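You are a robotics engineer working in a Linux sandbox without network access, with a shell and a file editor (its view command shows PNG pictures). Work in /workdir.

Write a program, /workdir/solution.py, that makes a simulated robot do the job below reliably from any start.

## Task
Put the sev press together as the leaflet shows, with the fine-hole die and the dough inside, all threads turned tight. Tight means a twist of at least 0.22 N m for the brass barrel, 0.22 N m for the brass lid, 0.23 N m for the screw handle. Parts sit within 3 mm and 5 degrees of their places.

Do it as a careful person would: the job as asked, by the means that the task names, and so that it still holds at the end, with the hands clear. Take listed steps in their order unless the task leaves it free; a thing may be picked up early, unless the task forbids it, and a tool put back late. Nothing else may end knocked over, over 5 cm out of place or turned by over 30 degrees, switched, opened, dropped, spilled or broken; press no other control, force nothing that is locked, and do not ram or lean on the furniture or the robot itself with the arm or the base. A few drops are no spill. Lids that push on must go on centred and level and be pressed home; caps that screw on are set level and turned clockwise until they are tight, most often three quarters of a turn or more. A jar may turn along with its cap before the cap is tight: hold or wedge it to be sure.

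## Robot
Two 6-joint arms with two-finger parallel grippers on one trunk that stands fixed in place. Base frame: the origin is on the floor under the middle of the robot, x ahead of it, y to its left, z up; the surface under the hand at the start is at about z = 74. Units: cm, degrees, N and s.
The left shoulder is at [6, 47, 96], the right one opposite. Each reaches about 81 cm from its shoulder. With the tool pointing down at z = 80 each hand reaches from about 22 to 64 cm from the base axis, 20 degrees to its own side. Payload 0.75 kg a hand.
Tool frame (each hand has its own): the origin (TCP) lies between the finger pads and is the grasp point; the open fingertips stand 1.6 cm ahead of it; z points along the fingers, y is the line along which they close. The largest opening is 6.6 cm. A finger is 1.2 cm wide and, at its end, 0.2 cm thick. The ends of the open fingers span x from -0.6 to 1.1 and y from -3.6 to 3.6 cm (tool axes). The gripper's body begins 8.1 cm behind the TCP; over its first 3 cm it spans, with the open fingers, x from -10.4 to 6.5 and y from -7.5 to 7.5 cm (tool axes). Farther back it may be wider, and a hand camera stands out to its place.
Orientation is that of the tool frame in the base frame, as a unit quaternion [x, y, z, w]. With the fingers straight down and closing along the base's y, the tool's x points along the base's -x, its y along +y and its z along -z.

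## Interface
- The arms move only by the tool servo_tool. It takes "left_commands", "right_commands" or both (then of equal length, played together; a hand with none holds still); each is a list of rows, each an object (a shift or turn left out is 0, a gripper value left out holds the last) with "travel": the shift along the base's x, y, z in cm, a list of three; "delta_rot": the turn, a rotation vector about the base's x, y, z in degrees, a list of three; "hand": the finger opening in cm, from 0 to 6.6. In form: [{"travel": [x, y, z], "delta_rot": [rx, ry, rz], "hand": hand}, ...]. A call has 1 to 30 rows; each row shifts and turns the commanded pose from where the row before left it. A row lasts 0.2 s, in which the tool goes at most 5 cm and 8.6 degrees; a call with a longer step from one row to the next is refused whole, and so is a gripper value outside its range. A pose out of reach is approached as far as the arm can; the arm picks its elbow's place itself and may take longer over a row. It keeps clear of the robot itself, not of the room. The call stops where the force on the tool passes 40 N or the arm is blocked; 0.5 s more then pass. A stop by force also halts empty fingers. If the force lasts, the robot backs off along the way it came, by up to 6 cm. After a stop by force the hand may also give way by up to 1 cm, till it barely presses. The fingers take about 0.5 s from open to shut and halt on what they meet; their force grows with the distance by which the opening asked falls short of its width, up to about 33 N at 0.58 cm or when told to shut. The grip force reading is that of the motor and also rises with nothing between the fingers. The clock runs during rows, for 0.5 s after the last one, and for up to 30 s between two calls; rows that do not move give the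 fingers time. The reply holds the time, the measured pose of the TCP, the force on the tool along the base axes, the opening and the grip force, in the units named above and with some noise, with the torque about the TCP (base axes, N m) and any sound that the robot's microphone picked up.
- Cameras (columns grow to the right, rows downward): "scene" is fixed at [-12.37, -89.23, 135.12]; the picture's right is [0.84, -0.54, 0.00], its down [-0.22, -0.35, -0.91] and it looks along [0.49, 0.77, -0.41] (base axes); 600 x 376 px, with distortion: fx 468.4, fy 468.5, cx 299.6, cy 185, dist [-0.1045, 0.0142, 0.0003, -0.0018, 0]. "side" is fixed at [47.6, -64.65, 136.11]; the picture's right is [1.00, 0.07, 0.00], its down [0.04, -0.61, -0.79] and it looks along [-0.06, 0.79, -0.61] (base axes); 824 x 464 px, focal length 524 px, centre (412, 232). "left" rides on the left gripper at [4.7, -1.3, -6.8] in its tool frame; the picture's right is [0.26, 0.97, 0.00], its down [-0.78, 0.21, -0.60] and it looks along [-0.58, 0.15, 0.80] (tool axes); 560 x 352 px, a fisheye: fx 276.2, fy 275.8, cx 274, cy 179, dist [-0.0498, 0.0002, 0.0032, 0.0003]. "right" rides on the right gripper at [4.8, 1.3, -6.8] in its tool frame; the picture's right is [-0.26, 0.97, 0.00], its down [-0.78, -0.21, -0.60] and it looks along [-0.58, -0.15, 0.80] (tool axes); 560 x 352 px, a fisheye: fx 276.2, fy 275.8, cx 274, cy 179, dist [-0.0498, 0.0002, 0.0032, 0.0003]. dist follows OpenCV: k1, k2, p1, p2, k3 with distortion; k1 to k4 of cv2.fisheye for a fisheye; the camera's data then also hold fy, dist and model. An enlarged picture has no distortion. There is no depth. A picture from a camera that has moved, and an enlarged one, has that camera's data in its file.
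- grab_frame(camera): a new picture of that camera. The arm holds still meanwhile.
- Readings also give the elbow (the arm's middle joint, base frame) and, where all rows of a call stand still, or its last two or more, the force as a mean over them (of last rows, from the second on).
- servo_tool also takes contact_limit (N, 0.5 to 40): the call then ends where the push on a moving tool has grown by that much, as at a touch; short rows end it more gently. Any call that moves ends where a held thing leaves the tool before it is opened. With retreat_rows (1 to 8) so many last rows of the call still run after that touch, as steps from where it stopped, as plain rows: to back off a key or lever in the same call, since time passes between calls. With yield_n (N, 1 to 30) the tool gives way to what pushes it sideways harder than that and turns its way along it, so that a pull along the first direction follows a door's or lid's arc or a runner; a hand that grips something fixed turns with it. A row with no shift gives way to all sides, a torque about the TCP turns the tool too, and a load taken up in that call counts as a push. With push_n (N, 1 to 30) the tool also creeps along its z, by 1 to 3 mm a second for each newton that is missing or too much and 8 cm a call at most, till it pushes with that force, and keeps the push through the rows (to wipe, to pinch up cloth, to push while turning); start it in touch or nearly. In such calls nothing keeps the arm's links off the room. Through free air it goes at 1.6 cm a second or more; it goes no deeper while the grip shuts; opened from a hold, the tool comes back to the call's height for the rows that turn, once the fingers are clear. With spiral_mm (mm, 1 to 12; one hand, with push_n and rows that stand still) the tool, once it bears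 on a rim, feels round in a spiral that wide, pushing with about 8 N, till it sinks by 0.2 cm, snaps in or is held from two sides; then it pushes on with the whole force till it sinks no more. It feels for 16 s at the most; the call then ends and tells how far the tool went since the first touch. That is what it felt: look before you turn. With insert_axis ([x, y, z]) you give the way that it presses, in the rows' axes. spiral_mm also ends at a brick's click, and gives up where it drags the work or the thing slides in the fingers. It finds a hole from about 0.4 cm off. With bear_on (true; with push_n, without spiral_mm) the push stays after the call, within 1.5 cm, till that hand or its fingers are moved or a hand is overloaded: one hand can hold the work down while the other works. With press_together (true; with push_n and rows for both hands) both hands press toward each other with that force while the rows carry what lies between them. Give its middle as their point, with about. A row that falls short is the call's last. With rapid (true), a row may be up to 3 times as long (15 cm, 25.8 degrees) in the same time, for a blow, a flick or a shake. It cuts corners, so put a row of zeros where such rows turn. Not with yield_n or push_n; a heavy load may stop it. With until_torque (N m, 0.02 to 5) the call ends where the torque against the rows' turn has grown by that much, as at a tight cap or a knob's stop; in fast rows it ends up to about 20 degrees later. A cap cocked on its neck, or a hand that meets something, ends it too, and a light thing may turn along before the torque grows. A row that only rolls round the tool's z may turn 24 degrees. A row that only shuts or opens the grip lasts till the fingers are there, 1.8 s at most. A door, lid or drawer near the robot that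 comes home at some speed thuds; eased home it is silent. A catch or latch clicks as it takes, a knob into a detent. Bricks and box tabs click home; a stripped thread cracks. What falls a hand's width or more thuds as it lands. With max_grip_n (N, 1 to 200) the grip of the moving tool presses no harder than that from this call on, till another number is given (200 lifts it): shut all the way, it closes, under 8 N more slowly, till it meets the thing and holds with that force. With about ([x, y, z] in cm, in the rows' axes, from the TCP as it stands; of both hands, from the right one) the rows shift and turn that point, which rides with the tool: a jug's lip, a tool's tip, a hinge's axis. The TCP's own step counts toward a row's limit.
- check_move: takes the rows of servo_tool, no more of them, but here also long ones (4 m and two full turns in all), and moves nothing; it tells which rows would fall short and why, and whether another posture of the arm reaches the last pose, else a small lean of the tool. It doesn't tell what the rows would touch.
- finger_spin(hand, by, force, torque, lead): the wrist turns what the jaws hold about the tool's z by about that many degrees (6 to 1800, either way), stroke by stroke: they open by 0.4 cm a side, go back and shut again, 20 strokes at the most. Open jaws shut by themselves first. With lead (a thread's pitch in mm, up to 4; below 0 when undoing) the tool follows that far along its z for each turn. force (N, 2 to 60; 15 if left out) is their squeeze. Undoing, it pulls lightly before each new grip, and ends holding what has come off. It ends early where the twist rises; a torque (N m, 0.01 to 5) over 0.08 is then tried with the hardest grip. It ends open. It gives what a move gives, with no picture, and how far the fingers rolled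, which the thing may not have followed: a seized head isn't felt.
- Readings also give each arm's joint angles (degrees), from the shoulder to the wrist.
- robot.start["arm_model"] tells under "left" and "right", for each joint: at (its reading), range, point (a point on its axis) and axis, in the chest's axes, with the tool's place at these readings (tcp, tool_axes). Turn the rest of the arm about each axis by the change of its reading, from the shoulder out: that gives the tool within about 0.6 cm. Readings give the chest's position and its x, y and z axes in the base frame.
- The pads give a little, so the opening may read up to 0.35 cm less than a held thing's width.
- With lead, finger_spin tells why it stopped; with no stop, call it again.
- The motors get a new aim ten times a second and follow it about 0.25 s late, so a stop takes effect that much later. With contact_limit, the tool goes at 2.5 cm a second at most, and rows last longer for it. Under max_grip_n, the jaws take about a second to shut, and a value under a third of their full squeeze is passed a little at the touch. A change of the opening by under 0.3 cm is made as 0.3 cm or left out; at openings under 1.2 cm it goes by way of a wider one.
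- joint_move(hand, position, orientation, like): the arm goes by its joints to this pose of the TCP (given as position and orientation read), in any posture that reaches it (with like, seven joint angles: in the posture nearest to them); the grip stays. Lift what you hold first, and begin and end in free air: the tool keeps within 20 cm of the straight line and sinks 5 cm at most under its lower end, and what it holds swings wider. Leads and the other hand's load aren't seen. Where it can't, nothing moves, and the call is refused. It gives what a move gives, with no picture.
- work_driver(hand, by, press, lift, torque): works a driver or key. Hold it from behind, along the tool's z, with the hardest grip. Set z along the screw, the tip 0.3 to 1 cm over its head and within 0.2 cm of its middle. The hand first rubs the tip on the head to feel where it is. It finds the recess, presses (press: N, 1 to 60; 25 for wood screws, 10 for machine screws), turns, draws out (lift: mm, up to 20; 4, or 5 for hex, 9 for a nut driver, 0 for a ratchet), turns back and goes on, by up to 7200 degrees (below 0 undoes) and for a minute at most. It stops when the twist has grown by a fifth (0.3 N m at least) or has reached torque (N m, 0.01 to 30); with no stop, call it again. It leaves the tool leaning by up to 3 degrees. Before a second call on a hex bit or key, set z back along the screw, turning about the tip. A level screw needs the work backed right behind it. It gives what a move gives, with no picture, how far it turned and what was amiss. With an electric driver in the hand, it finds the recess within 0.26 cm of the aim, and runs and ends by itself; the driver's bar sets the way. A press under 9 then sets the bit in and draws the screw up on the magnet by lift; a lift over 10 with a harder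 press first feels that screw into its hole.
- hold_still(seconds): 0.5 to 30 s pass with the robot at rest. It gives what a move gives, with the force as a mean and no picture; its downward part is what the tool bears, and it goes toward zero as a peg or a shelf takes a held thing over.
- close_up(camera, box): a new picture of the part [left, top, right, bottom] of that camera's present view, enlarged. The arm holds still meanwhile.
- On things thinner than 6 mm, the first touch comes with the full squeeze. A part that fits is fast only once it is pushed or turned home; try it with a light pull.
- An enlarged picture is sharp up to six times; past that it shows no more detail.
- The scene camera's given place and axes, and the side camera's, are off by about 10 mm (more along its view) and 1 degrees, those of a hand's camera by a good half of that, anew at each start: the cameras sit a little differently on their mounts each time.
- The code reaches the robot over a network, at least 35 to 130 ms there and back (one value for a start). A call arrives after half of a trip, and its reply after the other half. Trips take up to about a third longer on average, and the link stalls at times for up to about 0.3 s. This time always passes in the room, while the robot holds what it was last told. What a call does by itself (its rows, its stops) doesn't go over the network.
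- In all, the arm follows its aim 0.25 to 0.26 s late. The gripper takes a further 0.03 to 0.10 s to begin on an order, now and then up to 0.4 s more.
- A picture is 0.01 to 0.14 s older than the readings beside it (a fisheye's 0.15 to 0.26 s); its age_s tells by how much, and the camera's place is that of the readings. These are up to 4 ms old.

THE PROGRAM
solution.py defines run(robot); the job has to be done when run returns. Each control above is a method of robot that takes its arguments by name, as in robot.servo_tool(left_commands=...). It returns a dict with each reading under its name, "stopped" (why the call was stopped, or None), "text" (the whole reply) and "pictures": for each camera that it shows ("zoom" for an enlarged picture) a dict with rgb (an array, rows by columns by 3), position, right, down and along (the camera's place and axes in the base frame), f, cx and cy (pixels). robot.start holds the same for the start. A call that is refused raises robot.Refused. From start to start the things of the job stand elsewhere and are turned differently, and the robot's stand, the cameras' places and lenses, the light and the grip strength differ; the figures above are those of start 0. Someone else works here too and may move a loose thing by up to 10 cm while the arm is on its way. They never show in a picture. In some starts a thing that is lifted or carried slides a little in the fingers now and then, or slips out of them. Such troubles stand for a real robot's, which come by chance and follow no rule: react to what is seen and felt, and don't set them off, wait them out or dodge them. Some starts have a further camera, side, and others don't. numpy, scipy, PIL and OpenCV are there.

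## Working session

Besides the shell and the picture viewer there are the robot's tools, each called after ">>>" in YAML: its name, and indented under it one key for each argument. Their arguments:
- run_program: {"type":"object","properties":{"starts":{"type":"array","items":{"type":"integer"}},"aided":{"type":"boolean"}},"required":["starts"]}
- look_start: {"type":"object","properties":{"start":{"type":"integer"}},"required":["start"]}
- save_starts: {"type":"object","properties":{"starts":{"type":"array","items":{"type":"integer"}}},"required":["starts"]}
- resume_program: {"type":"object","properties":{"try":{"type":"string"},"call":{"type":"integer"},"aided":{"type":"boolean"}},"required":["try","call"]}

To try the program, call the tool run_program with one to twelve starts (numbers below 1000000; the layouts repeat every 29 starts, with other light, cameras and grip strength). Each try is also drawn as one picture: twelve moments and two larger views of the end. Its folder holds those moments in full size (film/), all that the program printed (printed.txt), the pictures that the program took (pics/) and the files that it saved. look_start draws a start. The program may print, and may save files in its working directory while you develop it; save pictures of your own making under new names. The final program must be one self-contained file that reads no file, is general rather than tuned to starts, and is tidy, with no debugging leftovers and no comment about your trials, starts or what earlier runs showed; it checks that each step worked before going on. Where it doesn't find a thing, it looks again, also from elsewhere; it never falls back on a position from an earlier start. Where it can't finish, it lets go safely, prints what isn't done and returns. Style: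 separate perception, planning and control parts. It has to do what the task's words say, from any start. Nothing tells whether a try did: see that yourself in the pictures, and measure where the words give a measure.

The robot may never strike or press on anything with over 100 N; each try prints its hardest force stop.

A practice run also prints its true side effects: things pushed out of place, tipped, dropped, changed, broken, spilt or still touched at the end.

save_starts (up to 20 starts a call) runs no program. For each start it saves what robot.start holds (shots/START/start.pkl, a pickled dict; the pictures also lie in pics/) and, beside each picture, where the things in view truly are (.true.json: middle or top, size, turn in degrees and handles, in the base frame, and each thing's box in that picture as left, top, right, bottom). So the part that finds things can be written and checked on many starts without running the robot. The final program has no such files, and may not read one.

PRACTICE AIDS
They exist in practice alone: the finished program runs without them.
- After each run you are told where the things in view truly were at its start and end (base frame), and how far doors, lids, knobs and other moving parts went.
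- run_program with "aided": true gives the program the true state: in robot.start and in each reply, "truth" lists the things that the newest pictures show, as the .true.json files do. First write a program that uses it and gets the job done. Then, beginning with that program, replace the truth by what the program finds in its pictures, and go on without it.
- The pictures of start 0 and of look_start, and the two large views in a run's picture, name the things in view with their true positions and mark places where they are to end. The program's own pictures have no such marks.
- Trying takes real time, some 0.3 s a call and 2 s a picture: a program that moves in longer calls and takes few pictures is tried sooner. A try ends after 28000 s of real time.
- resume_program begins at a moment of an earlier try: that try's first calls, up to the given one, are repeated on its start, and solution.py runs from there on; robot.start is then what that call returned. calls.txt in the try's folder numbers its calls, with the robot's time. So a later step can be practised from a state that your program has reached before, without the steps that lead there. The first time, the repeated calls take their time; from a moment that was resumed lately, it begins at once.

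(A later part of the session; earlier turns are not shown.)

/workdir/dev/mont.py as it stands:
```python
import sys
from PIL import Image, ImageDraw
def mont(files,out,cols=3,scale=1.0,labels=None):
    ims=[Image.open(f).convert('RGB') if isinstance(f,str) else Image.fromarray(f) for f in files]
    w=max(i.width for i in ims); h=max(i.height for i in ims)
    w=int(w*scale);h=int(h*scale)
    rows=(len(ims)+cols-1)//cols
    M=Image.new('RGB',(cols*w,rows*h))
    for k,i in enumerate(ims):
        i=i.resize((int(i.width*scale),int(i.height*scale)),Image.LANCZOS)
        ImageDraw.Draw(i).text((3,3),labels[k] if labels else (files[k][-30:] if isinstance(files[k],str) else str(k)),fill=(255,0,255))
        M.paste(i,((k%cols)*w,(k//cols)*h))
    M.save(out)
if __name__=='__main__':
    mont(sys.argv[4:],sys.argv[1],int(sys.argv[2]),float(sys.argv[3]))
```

```bash
cd /workdir; head -c 9000 runs/006_start0/printed.txt; ls runs/006_start0/pics;  python3 dev/mont.py /tmp/m1.png 3 1.1 runs/006_start0/pics/0[1-9]*right*.png runs/006_start0/pics/00[1-9]*right*.png
```

```text
['Refused', 'start']
t 0.0 [34.06, -9.06, 103.16] [-0.004, 1.0, -0.009, -0.008] [0.6, 0.7, 0.1] [-0.01, 0.03, 0.04] [53.5, 24.2, 0.0, 61.6, 0.1, 95.6, 53.0] None ['scene', 'right', 'left', 'side']
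time: 1.2
left_position: [37.22, 19.02, 98.63]
left_orientation: [0.002, 1.0, 0.006, -0.006]
left_contact_force: [0.7, -1.4, 0.8]
left_mean force: [1.4, -1.36, 1.04]
left_torque: [0.02, 0.06, -0.01]
left_opening: 6.59
left_grip_force: 0.0
left_joint angles: [41.9, 13.4, 0.0, 86.6, -0.1, 81.1, 41.7]
left_elbow: [15.48, 38.5, 123.8]
right_position: [34.06, -9.06, 103.16]
right_orientation: [-0.004, 1.0, -0.009, -0.007]
right_contact_force: [0.1, -0.1, 0.8]
right_mean force: [0.25, 0.48, 0.13]
right_torque: [-0.07, -0.01, -0.03]
right_opening: 6.59
right_grip_force: 0.1
right_joint angles: [53.5, 24.2, 0.0, 61.6, 0.1, 95.6, 53.0]
right_elbow: [16.6, -32.81, 120.91]
right joints allow a turn about the tool's z of: [120.0, -220.0]
chest position: [-0.02, -0.0, 96.0]
chest axes: [[1.0, 0.0, 0.0], [0.0, 1.0, 0.0], [0.0, 0.0, 1.0]]
dict_keys(['stopped', 'text', 'time', 'left_position', 'left_orientation', 'left_contact_force', 'left_mean force', 'left_torque', 'left_opening', 'left_grip_force', 'left_joint angles', 'left_elbow', 'right_position', 'right_orientation', 'right_contact_force', 'right_mean force', 'right_torque', 'right_opening', 'right_grip_force', 'right_joint angles', 'right_elbow', "right joints allow a turn about the tool's z of", 'chest position', 'chest axes', 'pictures'])
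t 1.2 [34.06, -9.06, 103.16] [-0.004, 1.0, -0.009, -0.007] [0.1, -0.1, 0.8] [-0.07, -0.01, -0.03] [53.5, 24.2, 0.0, 61.6, 0.1, 95.6, 53.0] None []
[0, 0, -2]
t 2.2 [34.1, -9.03, 99.12] [-0.004, 1.0, -0.009, -0.008] [3.5, 5.0, 1.8] [-0.05, 0.0, -0.01] [53.5, 24.3, 0.0, 69.1, 0.1, 87.9, 53.0] None []
t 3.2 [34.09, -9.03, 99.07] [-0.004, 1.0, -0.009, -0.008] [4.0, 5.0, 1.6] [-0.08, -0.01, -0.01] [53.5, 24.3, 0.0, 69.2, 0.1, 87.8, 53.0] None []
[0, 0, -2]
t 4.2 [34.06, -9.07, 95.88] [-0.004, 1.0, -0.003, -0.003] [1.3, 0.8, 2.0] [-0.09, 0.0, -0.04] [53.5, 24.3, 0.0, 75.3, 0.1, 80.9, 53.0] None []
t 5.2 [34.09, -9.06, 95.8] [-0.004, 1.0, -0.003, -0.004] [0.6, 0.0, 1.3] [-0.03, -0.02, 0.02] [53.4, 24.4, 0.0, 75.4, 0.1, 80.8, 53.0] None []
[0, 0, 2]
t 6.1 [33.93, -9.26, 98.61] [-0.004, 1.0, -0.014, -0.011] [-1.5, -1.8, -2.2] [0.04, -0.06, -0.03] [53.5, 24.3, 0.0, 70.1, 0.1, 87.7, 53.0] None []
t 7.2 [33.93, -9.24, 98.68] [-0.004, 1.0, -0.014, -0.011] [-1.3, -2.1, -2.5] [0.02, -0.04, -0.03] [53.5, 24.3, 0.0, 70.0, 0.1, 87.8, 53.0] None []
[0, 0, 2]
t 8.2 [33.99, -9.17, 102.72] [-0.004, 1.0, -0.011, -0.009] [-2.4, -3.8, -2.2] [-0.01, -0.07, -0.02] [53.5, 24.2, 0.0, 62.4, 0.1, 95.1, 53.0] None []
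t 9.2 [33.98, -9.18, 102.86] [-0.004, 1.0, -0.011, -0.009] [-2.7, -3.4, -2.2] [0.02, -0.04, -0.03] [53.5, 24.2, 0.0, 62.2, 0.1, 95.3, 53.0] None []
[2, 0, 0]
t 10.2 [37.87, -9.14, 103.13] [-0.002, 1.0, -0.008, -0.009] [-5.6, -6.3, -2.7] [0.03, -0.05, -0.05] [49.9, 30.2, 0.0, 51.8, 0.2, 99.4, 49.6] None []
t 11.2 [37.89, -9.12, 103.17] [-0.003, 1.0, -0.008, -0.009] [-5.7, -6.4, -3.7] [0.05, -0.04, -0.06] [49.9, 30.3, 0.0, 51.6, 0.2, 99.5, 49.6] None []
[-2, 0, 0]
t 12.2 [34.35, -8.79, 102.5] [-0.006, 1.0, -0.011, -0.01] [4.7, 6.6, 1.6] [-0.02, 0.04, 0.11] [53.4, 25.4, 0.0, 60.9, 0.2, 95.5, 52.7] None []
t 13.2 [34.31, -8.84, 102.46] [-0.005, 1.0, -0.012, -0.01] [5.8, 6.8, 1.5] [-0.07, 0.02, 0.08] [53.4, 25.3, 0.0, 61.2, 0.2, 95.3, 52.7] None []
[0, 2, 0]
t 14.2 [33.98, -5.38, 103.14] [-0.005, 1.0, -0.009, -0.008] [-5.2, -7.5, -3.3] [0.01, -0.04, 0.08] [56.0, 32.2, 0.0, 48.5, 0.2, 100.7, 55.4] None []
t 15.1 [34.01, -5.34, 103.18] [-0.005, 1.0, -0.009, -0.007] [-4.1, -7.0, -3.1] [0.04, -0.03, 0.1] [56.0, 32.3, 0.0, 48.1, 0.2, 100.8, 55.4] None []
[0, -2, 0]
t 16.1 [33.99, -8.74, 102.6] [-0.003, 1.0, -0.011, -0.01] [3.7, 6.8, 1.7] [-0.02, -0.01, -0.08] [53.7, 25.0, 0.0, 61.4, 0.2, 95.4, 53.4] None []
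t 17.1 [33.94, -8.83, 102.56] [-0.003, 1.0, -0.012, -0.01] [4.5, 7.8, 1.7] [-0.07, 0.04, -0.08] [53.7, 24.8, 0.0, 61.7, 0.2, 95.3, 53.3] None []
t 17.9 [33.92, -8.86, 102.56] [-0.003, 1.0, -0.012, -0.01] [0.4, 1.1, -0.1] [0.02, -0.04, -0.08] [53.7, 24.8, 0.0, 61.8, 0.2, 95.4, 53.3] None []
t 18.7 [33.91, -8.89, 102.58] [-0.003, 1.0, -0.013, -0.011] [-1.3, -0.8, -2.3] [0.03, -0.07, -0.03] [53.7, 24.8, 0.0, 61.8, 0.2, 95.5, 53.3] None []
t 19.5 [33.94, -8.86, 102.79] [-0.003, 1.0, -0.012, -0.01] [-2.6, -3.4, -3.2] [0.06, -0.03, -0.08] [53.7, 24.8, 0.0, 61.4, 0.2, 95.7, 53.3] None []
t 20.3 [33.98, -8.82, 102.95] [-0.003, 1.0, -0.01, -0.01] [-3.6, -6.1, -2.7] [0.03, -0.06, 0.02] [53.7, 24.8, 0.0, 61.1, 0.2, 95.8, 53.3] None []
t 21.1 [33.98, -8.75, 103.04] [-0.003, 1.0, -0.01, -0.009] [-3.6, -5.1, -3.3] [0.03, -0.03, 0.03] [53.7, 24.8, 0.0, 60.9, 0.2, 95.8, 53.3] None []
t 21.9 [34.06, -8.68, 103.23] [-0.004, 1.0, -0.009, -0.008] [-4.5, -6.9, -3.4] [0.05, -0.01, 0.02] [53.7, 24.9, 0.0, 60.3, 0.2, 96.1, 53.3] None []
t 22.7 [34.1, -8.59, 103.18] [-0.004, 1.0, -0.009, -0.008] [-4.2, -6.6, -3.1] [0.06, -0.05, 0.03] [53.7, 25.2, 0.0, 59.9, 0.2, 96.2, 53.3] None []
t 23.4 [34.19, -8.49, 103.27] [-0.003, 1.0, -0.008, -0.008] [-4.8, -6.7, -3.4] [0.02, 0.01, 0.05] [53.7, 25.5, 0.0, 59.3, 0.2, 96.5, 53.3] None []
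t 24.2 [34.2, -8.47, 103.26] [-0.003, 1.0, -0.008, -0.008] [-4.4, -6.6, -3.0] [0.08, -0.03, 0.04] [53.7, 25.5, 0.0, 59.2, 0.2, 96.5, 53.3] None []
t 25.0 [34.14, -8.43, 103.27] [-0.003, 1.0, -0.008, -0.008] [-5.1, -6.6, -3.3] [0.01, -0.05, 0.06] [53.8, 25.6, 0.0, 59.2, 0.2, 96.5, 53.4] None []
t 25.8 [34.11, -8.38, 103.25] [-0.004, 1.0, -0.008, -0.008] [-1.1, -2.3, -1.3] [-0.05, 0.05, 0.02] [53.9, 25.6, 0.0, 59.2, 0.2, 96.5, 53.4] None []
t 26.6 [34.13, -8.36, 103.24] [-0.005, 1.0, -0.007, -0.007] [0.8, 1.3, 1.2] [-0.04, 0.03, 0.05] [53.9, 25.6, 0.0, 59.2, 0.2, 96.4, 53.4] None []
t 27.4 [34.13, -8.36, 103.23] [-0.005, 1.0, -0.007, -0.007] [0.3, 0.8, 1.0] [0.02, -0.01, 0.03] [53.9, 25.6, 0.0, 59.2, 0.2, 96.4, 53.4] None []
t 28.2 [34.12, -8.37, 103.15] [-0.005, 1.0, -0.008, -0.008] [3.6, 5.1, 2.2] [-0.02, 0.04, -0.06] [53.9, 25.6, 0.0, 59.3, 0.2, 96.3, 53.4] None []
t 29.0 [34.11, -8.38, 103.12] [-0.004, 1.0, -0.009, -0.008] [4.1, 5.0, 2.4] [-0.05, 0.04, -0.03] [53.9, 25.6, 0.0, 59.4, 0.2, 96.3, 53.4] None []
t 29.8 [34.07, -8.47, 102.85] [-0.005, 1.0, -0.01, -0.01] [4.5, 6.0, 1.8] [-0.06, 0.0, -0.06] [53.9, 25.6, 0.0, 59.9, 0.2, 96.1, 53.4] None []
t 30.6 [34.04, -8.49, 102.64] [-0.004, 1.0, -0.012, -0.01] [4.7, 8.0, 2.2] [-0.02, -0.01, -0.08] [53.9, 25.6, 0.0, 60.4, 0.2, 95.9, 53.4] None []
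t 31.4 [34.02, -8.52, 102.69] [-0.004, 1.0, -0.011, -0.01] [5.5, 7.1, 2.3] [-0.04, -0.01, -0.05] [53.9, 25.5, 0.0, 60.4, 0.2, 95.9, 53.4] None []
t 32.1 [34.04, -8.6, 102.66] [-0.005, 1.0, -0.012, -0.01] [5.4, 6.8, 1.0] [-0.04, 0.07, -0.09] [53.8, 25.4, 0.0, 60.7, 0.2, 95.8, 53.3] None []
t 32.9 [33.94, -8.72, 102.62] [-0.005, 1.0, -0.012, -0.01] [5.4, 7.7, 2.4] [-0.07, 0.0, -0.05] [53.8, 25.0, 0.0, 61.3, 0.2, 95.5, 53.3] None []
t 33.7 [33.97, -8.75, 102.61] [-0.005, 1.0, -0.012, -0.01] [2.4, 4.5, -0.3] [0.03, -0.07, -0.09] [53.8, 25.0, 0.0, 61.4, 0.2, 95.5, 53.2] None []
t 34.5 [34.02, -8.89, 102.64] [-0.004, 1.0, -0.013, -0.011] [-0.5, 1.6, -1.8] [0.06, 0.0, -0.09] [53.6, 25.0, 0.0, 61.4, 0.2, 95.6, 53.1] None []
t 35.3 [34.01, -8.92, 102.65] [-0.004, 1.0, -0.013, -0.011] [-1.0, -1.7, -2.8] [0.07, -0.04, -0.05] [53.6, 25.0, 0.0, 61.4, 0.2, 95.7, 53.0] None []
t 36.1 [34.12, -8.97, 102.64] [-0.004, 1.0, -0.013, -0.011] [0.1, 1.4, -0.3] [-0.12, 0.02, -0.06] [53.4, 25.0, 0.0, 61.4, 0.2, 95.7, 52.9] None []
t 36.9 [34.2, -9.03, 102.66] [-0.004, 1.0, -0.013, -0.011] [-1.2, 0.6, -1.2] [-0.03, 0.05, -0.07] [53.3, 24.9, 0.0, 61.4, 0.2, 95.7, 52.8] None []
t 37.7 [34.31, -9.07, 102.77] [-0.004, 1.0, -0.012, -0.011] [-3.7, -3.5, -4.0] [0.02, -0.07, -0.09] [53.2, 24.9, 0.0, 61.2, 0.2, 95.8, 52.7] None []
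t 38.5 [34.42, -9.08, 103.01] [-0.004, 1.0, -0.011, -0.01] [-3.5, -4.4, -3.2] [0.06, -0.03, -0.02] [53.1, 24.9, 0.0, 60.8, 0.2, 95.9, 52.6] None []
t 39.3 [34.54, -9.06, 103.22] [-0.004, 1.0, -0.009, -0.009] [-4.8, -6.3, -3.6] [0.06, -0.03, -0.09] [53.0, 24.9, 0.0, 60.3, 0.2, 96.1, 52.5] None []
t 40.0 [34.65, -9.12, 103.27] [-0.004, 1.0, -0.008, -0.008] [-5.0, -6.0, -3.1] [0.04, -0.03, -0.06] [52.9, 25.0, 0.0, 60.1, 0.2, 96.3, 52.4] None []
t 40.8 [34.74, -9.14, 103.26] [-0.004, 1.0, -0.008, -0.008] [-4.2, -5.5, -3.8] [0.05, -0.02, -0.07] [52.7, 25.1, 0.0, 59.9, 0.2, 96.3, 52.2] None []
t 41.6 [34.73, -9.14, 103.32] [-0.004, 1.0, -0.009, -0.009000_left.json
000_left.png
000_right.json
000_right.png
000_scene.json
000_scene.png
000_side.json
000_side.png
070_right.json
070_right.png
072_right.json
072_right.png
074_right.json
074_right.png
076_right.json
076_right.png
078_right.json
078_right.pngTraceback (most recent call last):
  File "/workdir/dev/mont.py", line 15, in <module>
    mont(sys.argv[4:],sys.argv[1],int(sys.argv[2]),float(sys.argv[3]))
    ~~~~^^^^^^^^^^^^^^^^^^^^^^^^^^^^^^^^^^^^^^^^^^^^^^^^^^^^^^^^^^^^^^
  File "/workdir/dev/mont.py", line 4, in mont
    ims=[Image.open(f).convert('RGB') if isinstance(f,str) else Image.fromarray(f) for f in files]
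         ~~~~~~~~~~^^^
    fp = builtins.open(filename, "rb")
FileNotFoundError: [Errno 2] No such file or directory: 'runs/006_start0/pics/00[1-9]*right*.png'
```

View /tmp/m1.png

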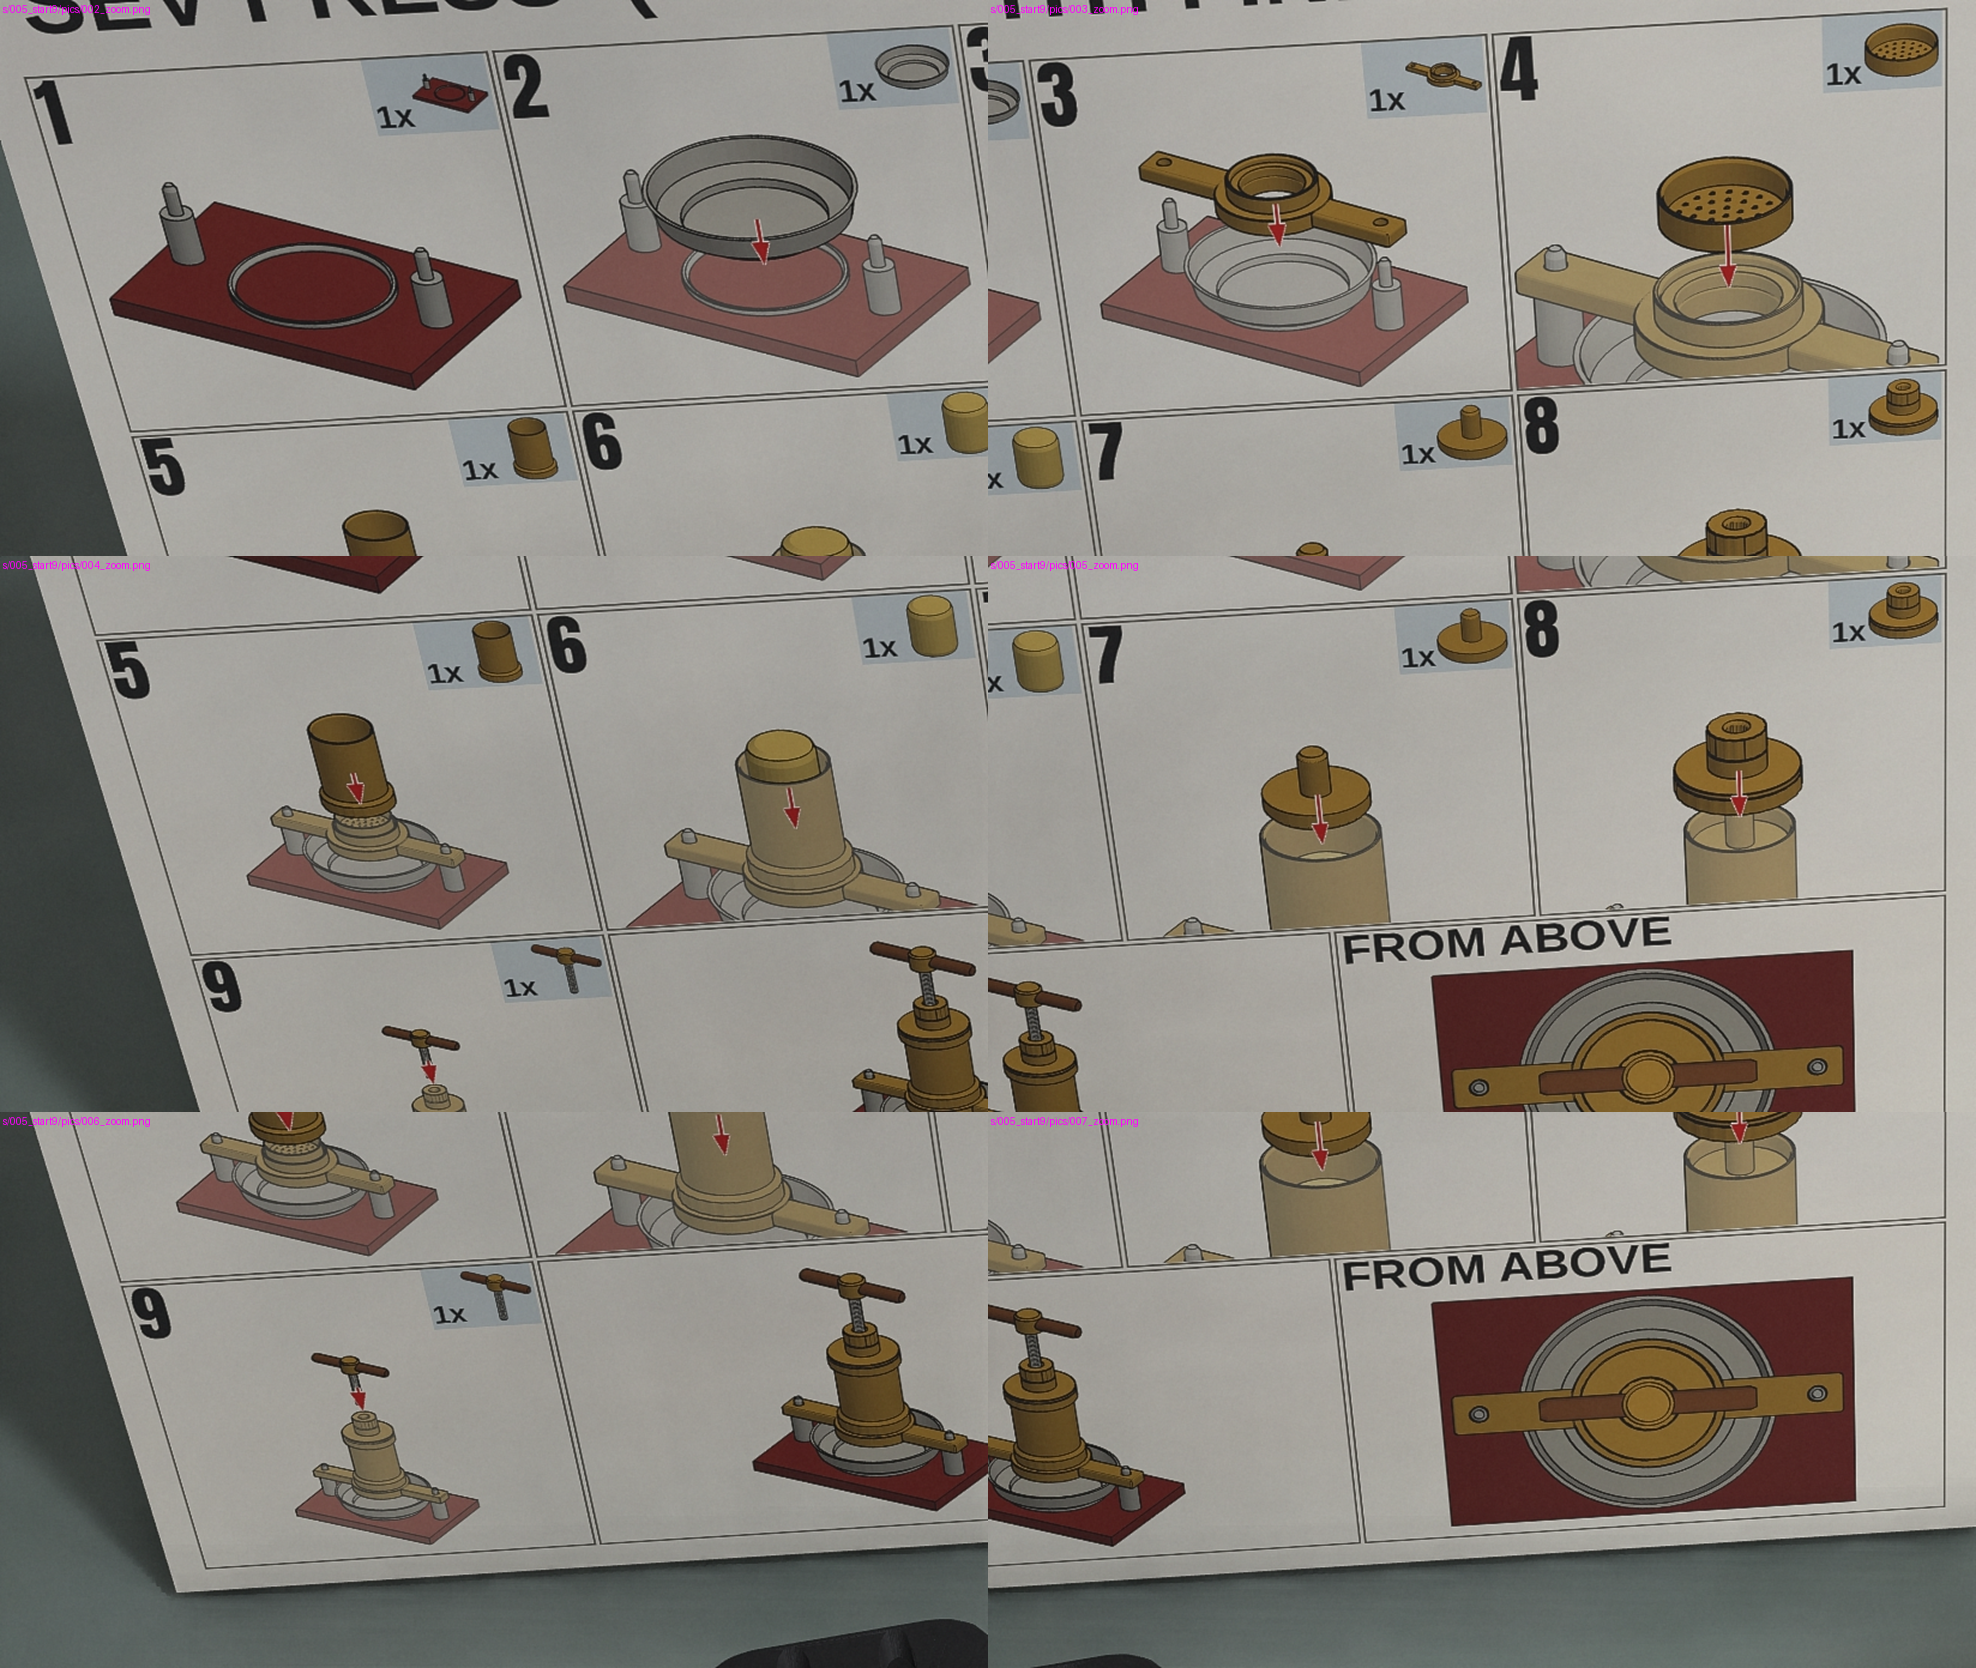

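```bash
cd /workdir; python3 dev/mont.py /tmp/m2.png 3 1 runs/006_start0/pics/07*right*.png
```

```text
(no output)
```

View /tmp/m2.png

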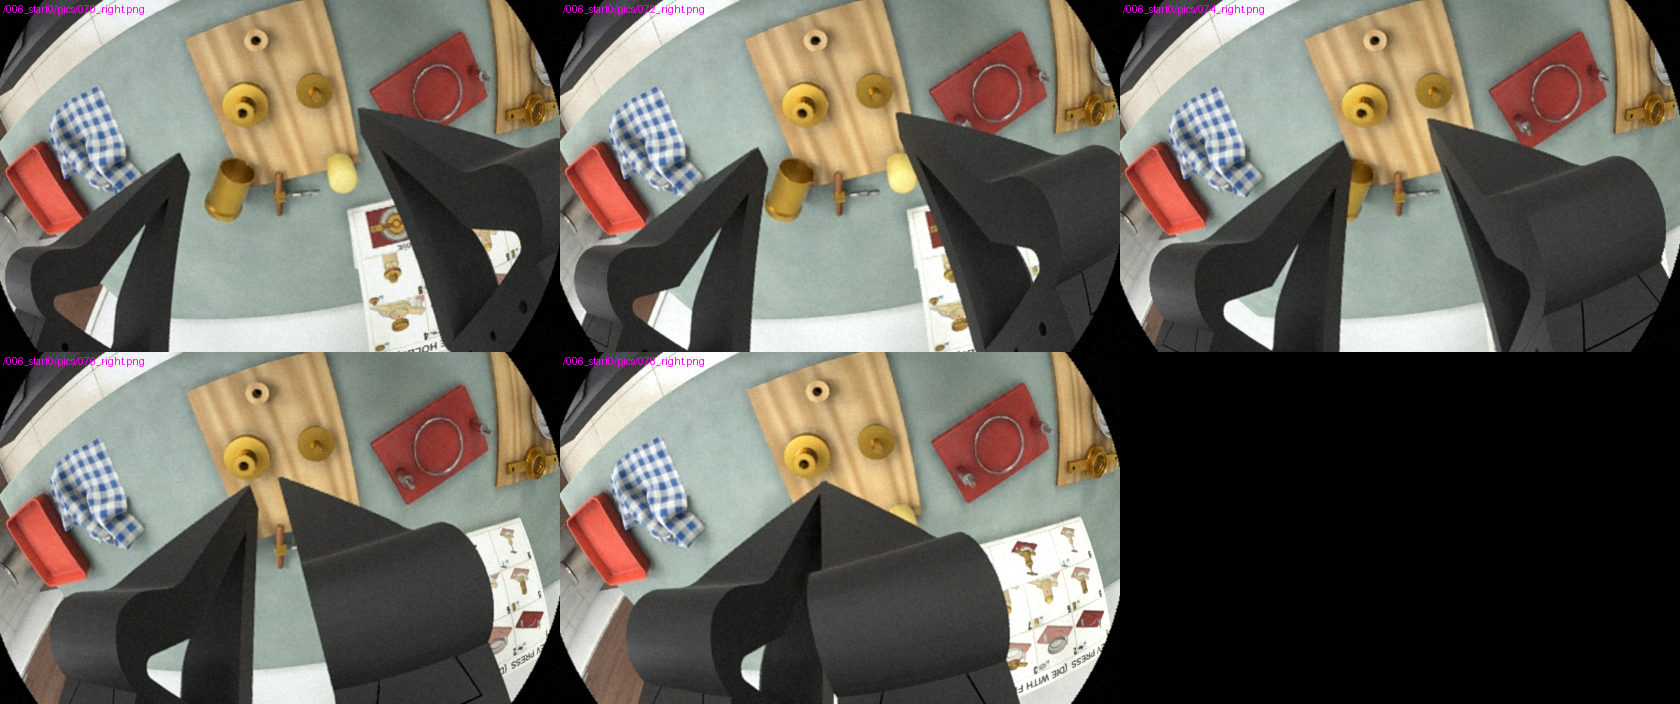

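```bash
cd /workdir; cat > solution.py <<'E'
import numpy as np, pickle, cv2
def proj(p,X):
    d=np.array(X)-p['position']; c=np.array([d@p['right'],d@p['down'],d@p['along']])
    K=np.array([[p['f'],0,p['cx']],[0,p.get('fy',p['f']),p['cy']],[0,0,1]])
    return cv2.projectPoints(c[None],np.zeros(3),np.zeros(3),K,p.get('dist',np.zeros(5)))[0].ravel(), c[2]
def run(robot):
    out=[]
    for cam in ('side','scene'):
        p=robot.start['pictures'][cam]; H,W=p['rgb'].shape[:2]
        for t in robot.start['truth']:
            if t['name'] in('leaflet','napkin'): continue
            (u,v),z=proj(p,t['centre'])
            r=(max(t['size'])*0.55+2)*p['f']/z
            w=max(r,W/12); h=w*H/W
            if 'board' not in t['name']: h=max(h,0.7*r); w=h*W/H
            box=[int(max(0,u-w)),int(max(0,v-h)),int(min(W,u+w)),int(min(H,v+h))]
            try: z=robot.close_up(camera=cam,box=box)['pictures']['zoom']
            except robot.Refused as e: print(e); continue
            out.append((cam,t['name'],z))
    pickle.dump((robot.start,out),open('geo.pkl','wb'))
E
```

```text
(no output)
```

>>> run_program:
  starts: [2,4,1]
  aided: true

```text
start 2: the program ran to its end; ended at 2 s after 24 calls; force stops 0; side effects: none; picture: runs/007_start2/film.png
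truly, at the start (base frame, cm): press stand middle [40.3, -1.2, 77.2], turned -84.0 degrees; catch dish middle [38.0, 27.5, 76.3], turned -90.0 degrees; brass yoke middle [40.2, 15.2, 76.2], turned -175.0 degrees; fine-hole die middle [29.3, 39.6, 74.7], turned -139.0 degrees; dough roll middle [49.8, -24.3, 77.8], turned -5.0 degrees; brass piston middle [37.0, -22.0, 76.7], turned -90.0 degrees; brass barrel middle [48.4, -35.0, 78.0], turned -2.0 degrees; brass lid middle [36.3, -31.5, 77.0], turned -90.0 degrees; screw handle middle [42.4, -14.3, 76.0], turned -173.0 degrees; star die middle [26.7, 20.0, 75.7], turned -90.0 degrees; barrel board middle [37.5, -27.0, 76.1], turned -90.0 degrees; die board middle [38.5, 24.0, 74.5], turned -90.0 degrees; leaflet middle [66.0, -3.1, 87.3], turned -86.0 degrees
truly, at the end (base frame, cm): press stand middle [40.3, -1.2, 77.2], turned -84.0 degrees; catch dish middle [38.0, 27.5, 76.3], turned -90.0 degrees; brass yoke middle [40.2, 15.2, 76.2], turned -175.0 degrees; fine-hole die middle [29.3, 39.6, 74.7], turned -139.0 degrees; dough roll middle [49.8, -24.3, 77.8], turned -5.0 degrees; brass piston middle [37.0, -22.0, 76.7], turned -90.0 degrees; brass barrel middle [48.4, -35.0, 78.0], turned -2.0 degrees; brass lid middle [36.3, -31.5, 77.0], turned -90.0 degrees; screw handle middle [42.4, -14.3, 76.0], turned -173.0 degrees; star die middle [26.7, 20.0, 75.7], turned -90.0 degrees; barrel board middle [37.5, -27.0, 76.1], turned -90.0 degrees; die board middle [38.5, 24.0, 74.5], turned -90.0 degrees; leaflet middle [66.0, -3.1, 87.3], turned -86.0 degrees

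start 4: the program ran to its end; ended at 2 s after 24 calls; force stops 0; side effects: none; picture: runs/007_start4/film.png
truly, at the start (base frame, cm): press stand middle [48.6, 5.1, 77.2], turned -83.0 degrees; catch dish middle [48.0, 32.5, 76.3], turned -90.0 degrees; brass yoke middle [59.5, 29.0, 76.2], turned -90.0 degrees; fine-hole die middle [34.0, 8.9, 74.7], turned 3.0 degrees; dough roll middle [32.2, -24.2, 76.8], turned -16.0 degrees; brass piston middle [47.0, -17.0, 76.7], turned -90.0 degrees; brass barrel middle [58.0, -35.8, 77.0], turned -73.0 degrees; brass lid middle [46.3, -26.5, 77.0], turned -90.0 degrees; screw handle middle [35.1, -9.0, 75.2], turned -94.0 degrees; barrel board middle [47.5, -22.0, 76.1], turned -90.0 degrees; star die middle [36.7, 25.0, 75.7], turned -90.0 degrees; die board middle [48.5, 29.0, 74.5], turned -90.0 degrees
truly, at the end (base frame, cm): press stand middle [48.6, 5.1, 77.2], turned -83.0 degrees; catch dish middle [48.0, 32.5, 76.3], turned -90.0 degrees; brass yoke middle [59.5, 29.0, 76.2], turned -90.0 degrees; fine-hole die middle [34.0, 8.9, 74.7], turned 3.0 degrees; dough roll middle [32.2, -24.2, 76.8], turned -16.0 degrees; brass piston middle [47.0, -17.0, 76.7], turned -90.0 degrees; brass barrel middle [58.0, -35.8, 77.0], turned -73.0 degrees; brass lid middle [46.3, -26.5, 77.0], turned -90.0 degrees; screw handle middle [35.1, -9.0, 75.2], turned -94.0 degrees; barrel board middle [47.5, -22.0, 76.1], turned -90.0 degrees; star die middle [36.7, 25.0, 75.7], turned -90.0 degrees; die board middle [48.5, 29.0, 74.5], turned -90.0 degrees

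start 1: the program ran to its end; ended at 3 s after 24 calls; force stops 0; side effects: none; picture: runs/007_start1/film.png
truly, at the start (base frame, cm): press stand middle [50.7, -5.9, 77.2], turned -95.0 degrees; catch dish middle [45.9, 21.4, 76.3], turned -87.0 degrees; brass yoke middle [57.6, 18.4, 76.2], turned -87.0 degrees; fine-hole die middle [47.3, 11.0, 75.7], turned 177.0 degrees; dough roll middle [47.1, -46.1, 76.8], turned 21.0 degrees; brass piston middle [47.0, -27.0, 76.7], turned -90.0 degrees; brass barrel middle [56.3, -23.8, 78.0], turned 31.0 degrees; brass lid middle [46.3, -36.5, 77.0], turned -90.0 degrees; screw handle middle [33.9, -15.3, 75.2], turned 41.0 degrees; star die middle [35.0, 13.4, 75.7], turned -87.0 degrees; barrel board middle [47.5, -32.0, 76.1], turned -90.0 degrees; die board middle [46.6, 17.9, 74.5], turned -87.0 degrees
truly, at the end (base frame, cm): press stand middle [50.7, -5.9, 77.2], turned -95.0 degrees; catch dish middle [45.9, 21.4, 76.3], turned -87.0 degrees; brass yoke middle [57.6, 18.4, 76.2], turned -87.0 degrees; fine-hole die middle [47.3, 11.0, 75.7], turned 177.0 degrees; dough roll middle [47.1, -46.1, 76.8], turned 21.0 degrees; brass piston middle [47.0, -27.0, 76.7], turned -90.0 degrees; brass barrel middle [56.3, -23.8, 78.0], turned 31.0 degrees; brass lid middle [46.3, -36.5, 77.0], turned -90.0 degrees; screw handle middle [33.9, -15.3, 75.2], turned 41.0 degrees; star die middle [35.0, 13.4, 75.7], turned -87.0 degrees; barrel board middle [47.5, -32.0, 76.1], turned -90.0 degrees; die board middle [46.6, 17.9, 74.5], turned -87.0 degrees
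```

```bash
cd /workdir; cat > dev/geo_view.py <<'E'
import pickle,sys
sys.path.insert(0,'/workdir/dev')
from mont import mont
def load(s): return pickle.load(open(f'/workdir/runs/007_start{s}/geo.pkl','rb'))
if __name__=='__main__':
    ims=[];lab=[]
    for a in sys.argv[1:]:
        s,cam,n=a.split(',')
        for c,nm,z in load(s)[1]:
            if c==cam and n in nm: ims.append(z['rgb']); lab.append(a+' f=%.0f'%z['f']); break
    mont(ims,'/tmp/m.png',3,0.8,lab)
E
python3 dev/geo_view.py 2,side,yoke 2,scene,yoke 4,scene,stand 2,side,'brass barrel' 2,scene,'brass barrel' 1,scene,'brass barrel' 1,scene,lid 1,scene,piston 1,scene,handle 4,scene,fine 4,scene,dish 4,scene,dough
```

```text
(no output)
```

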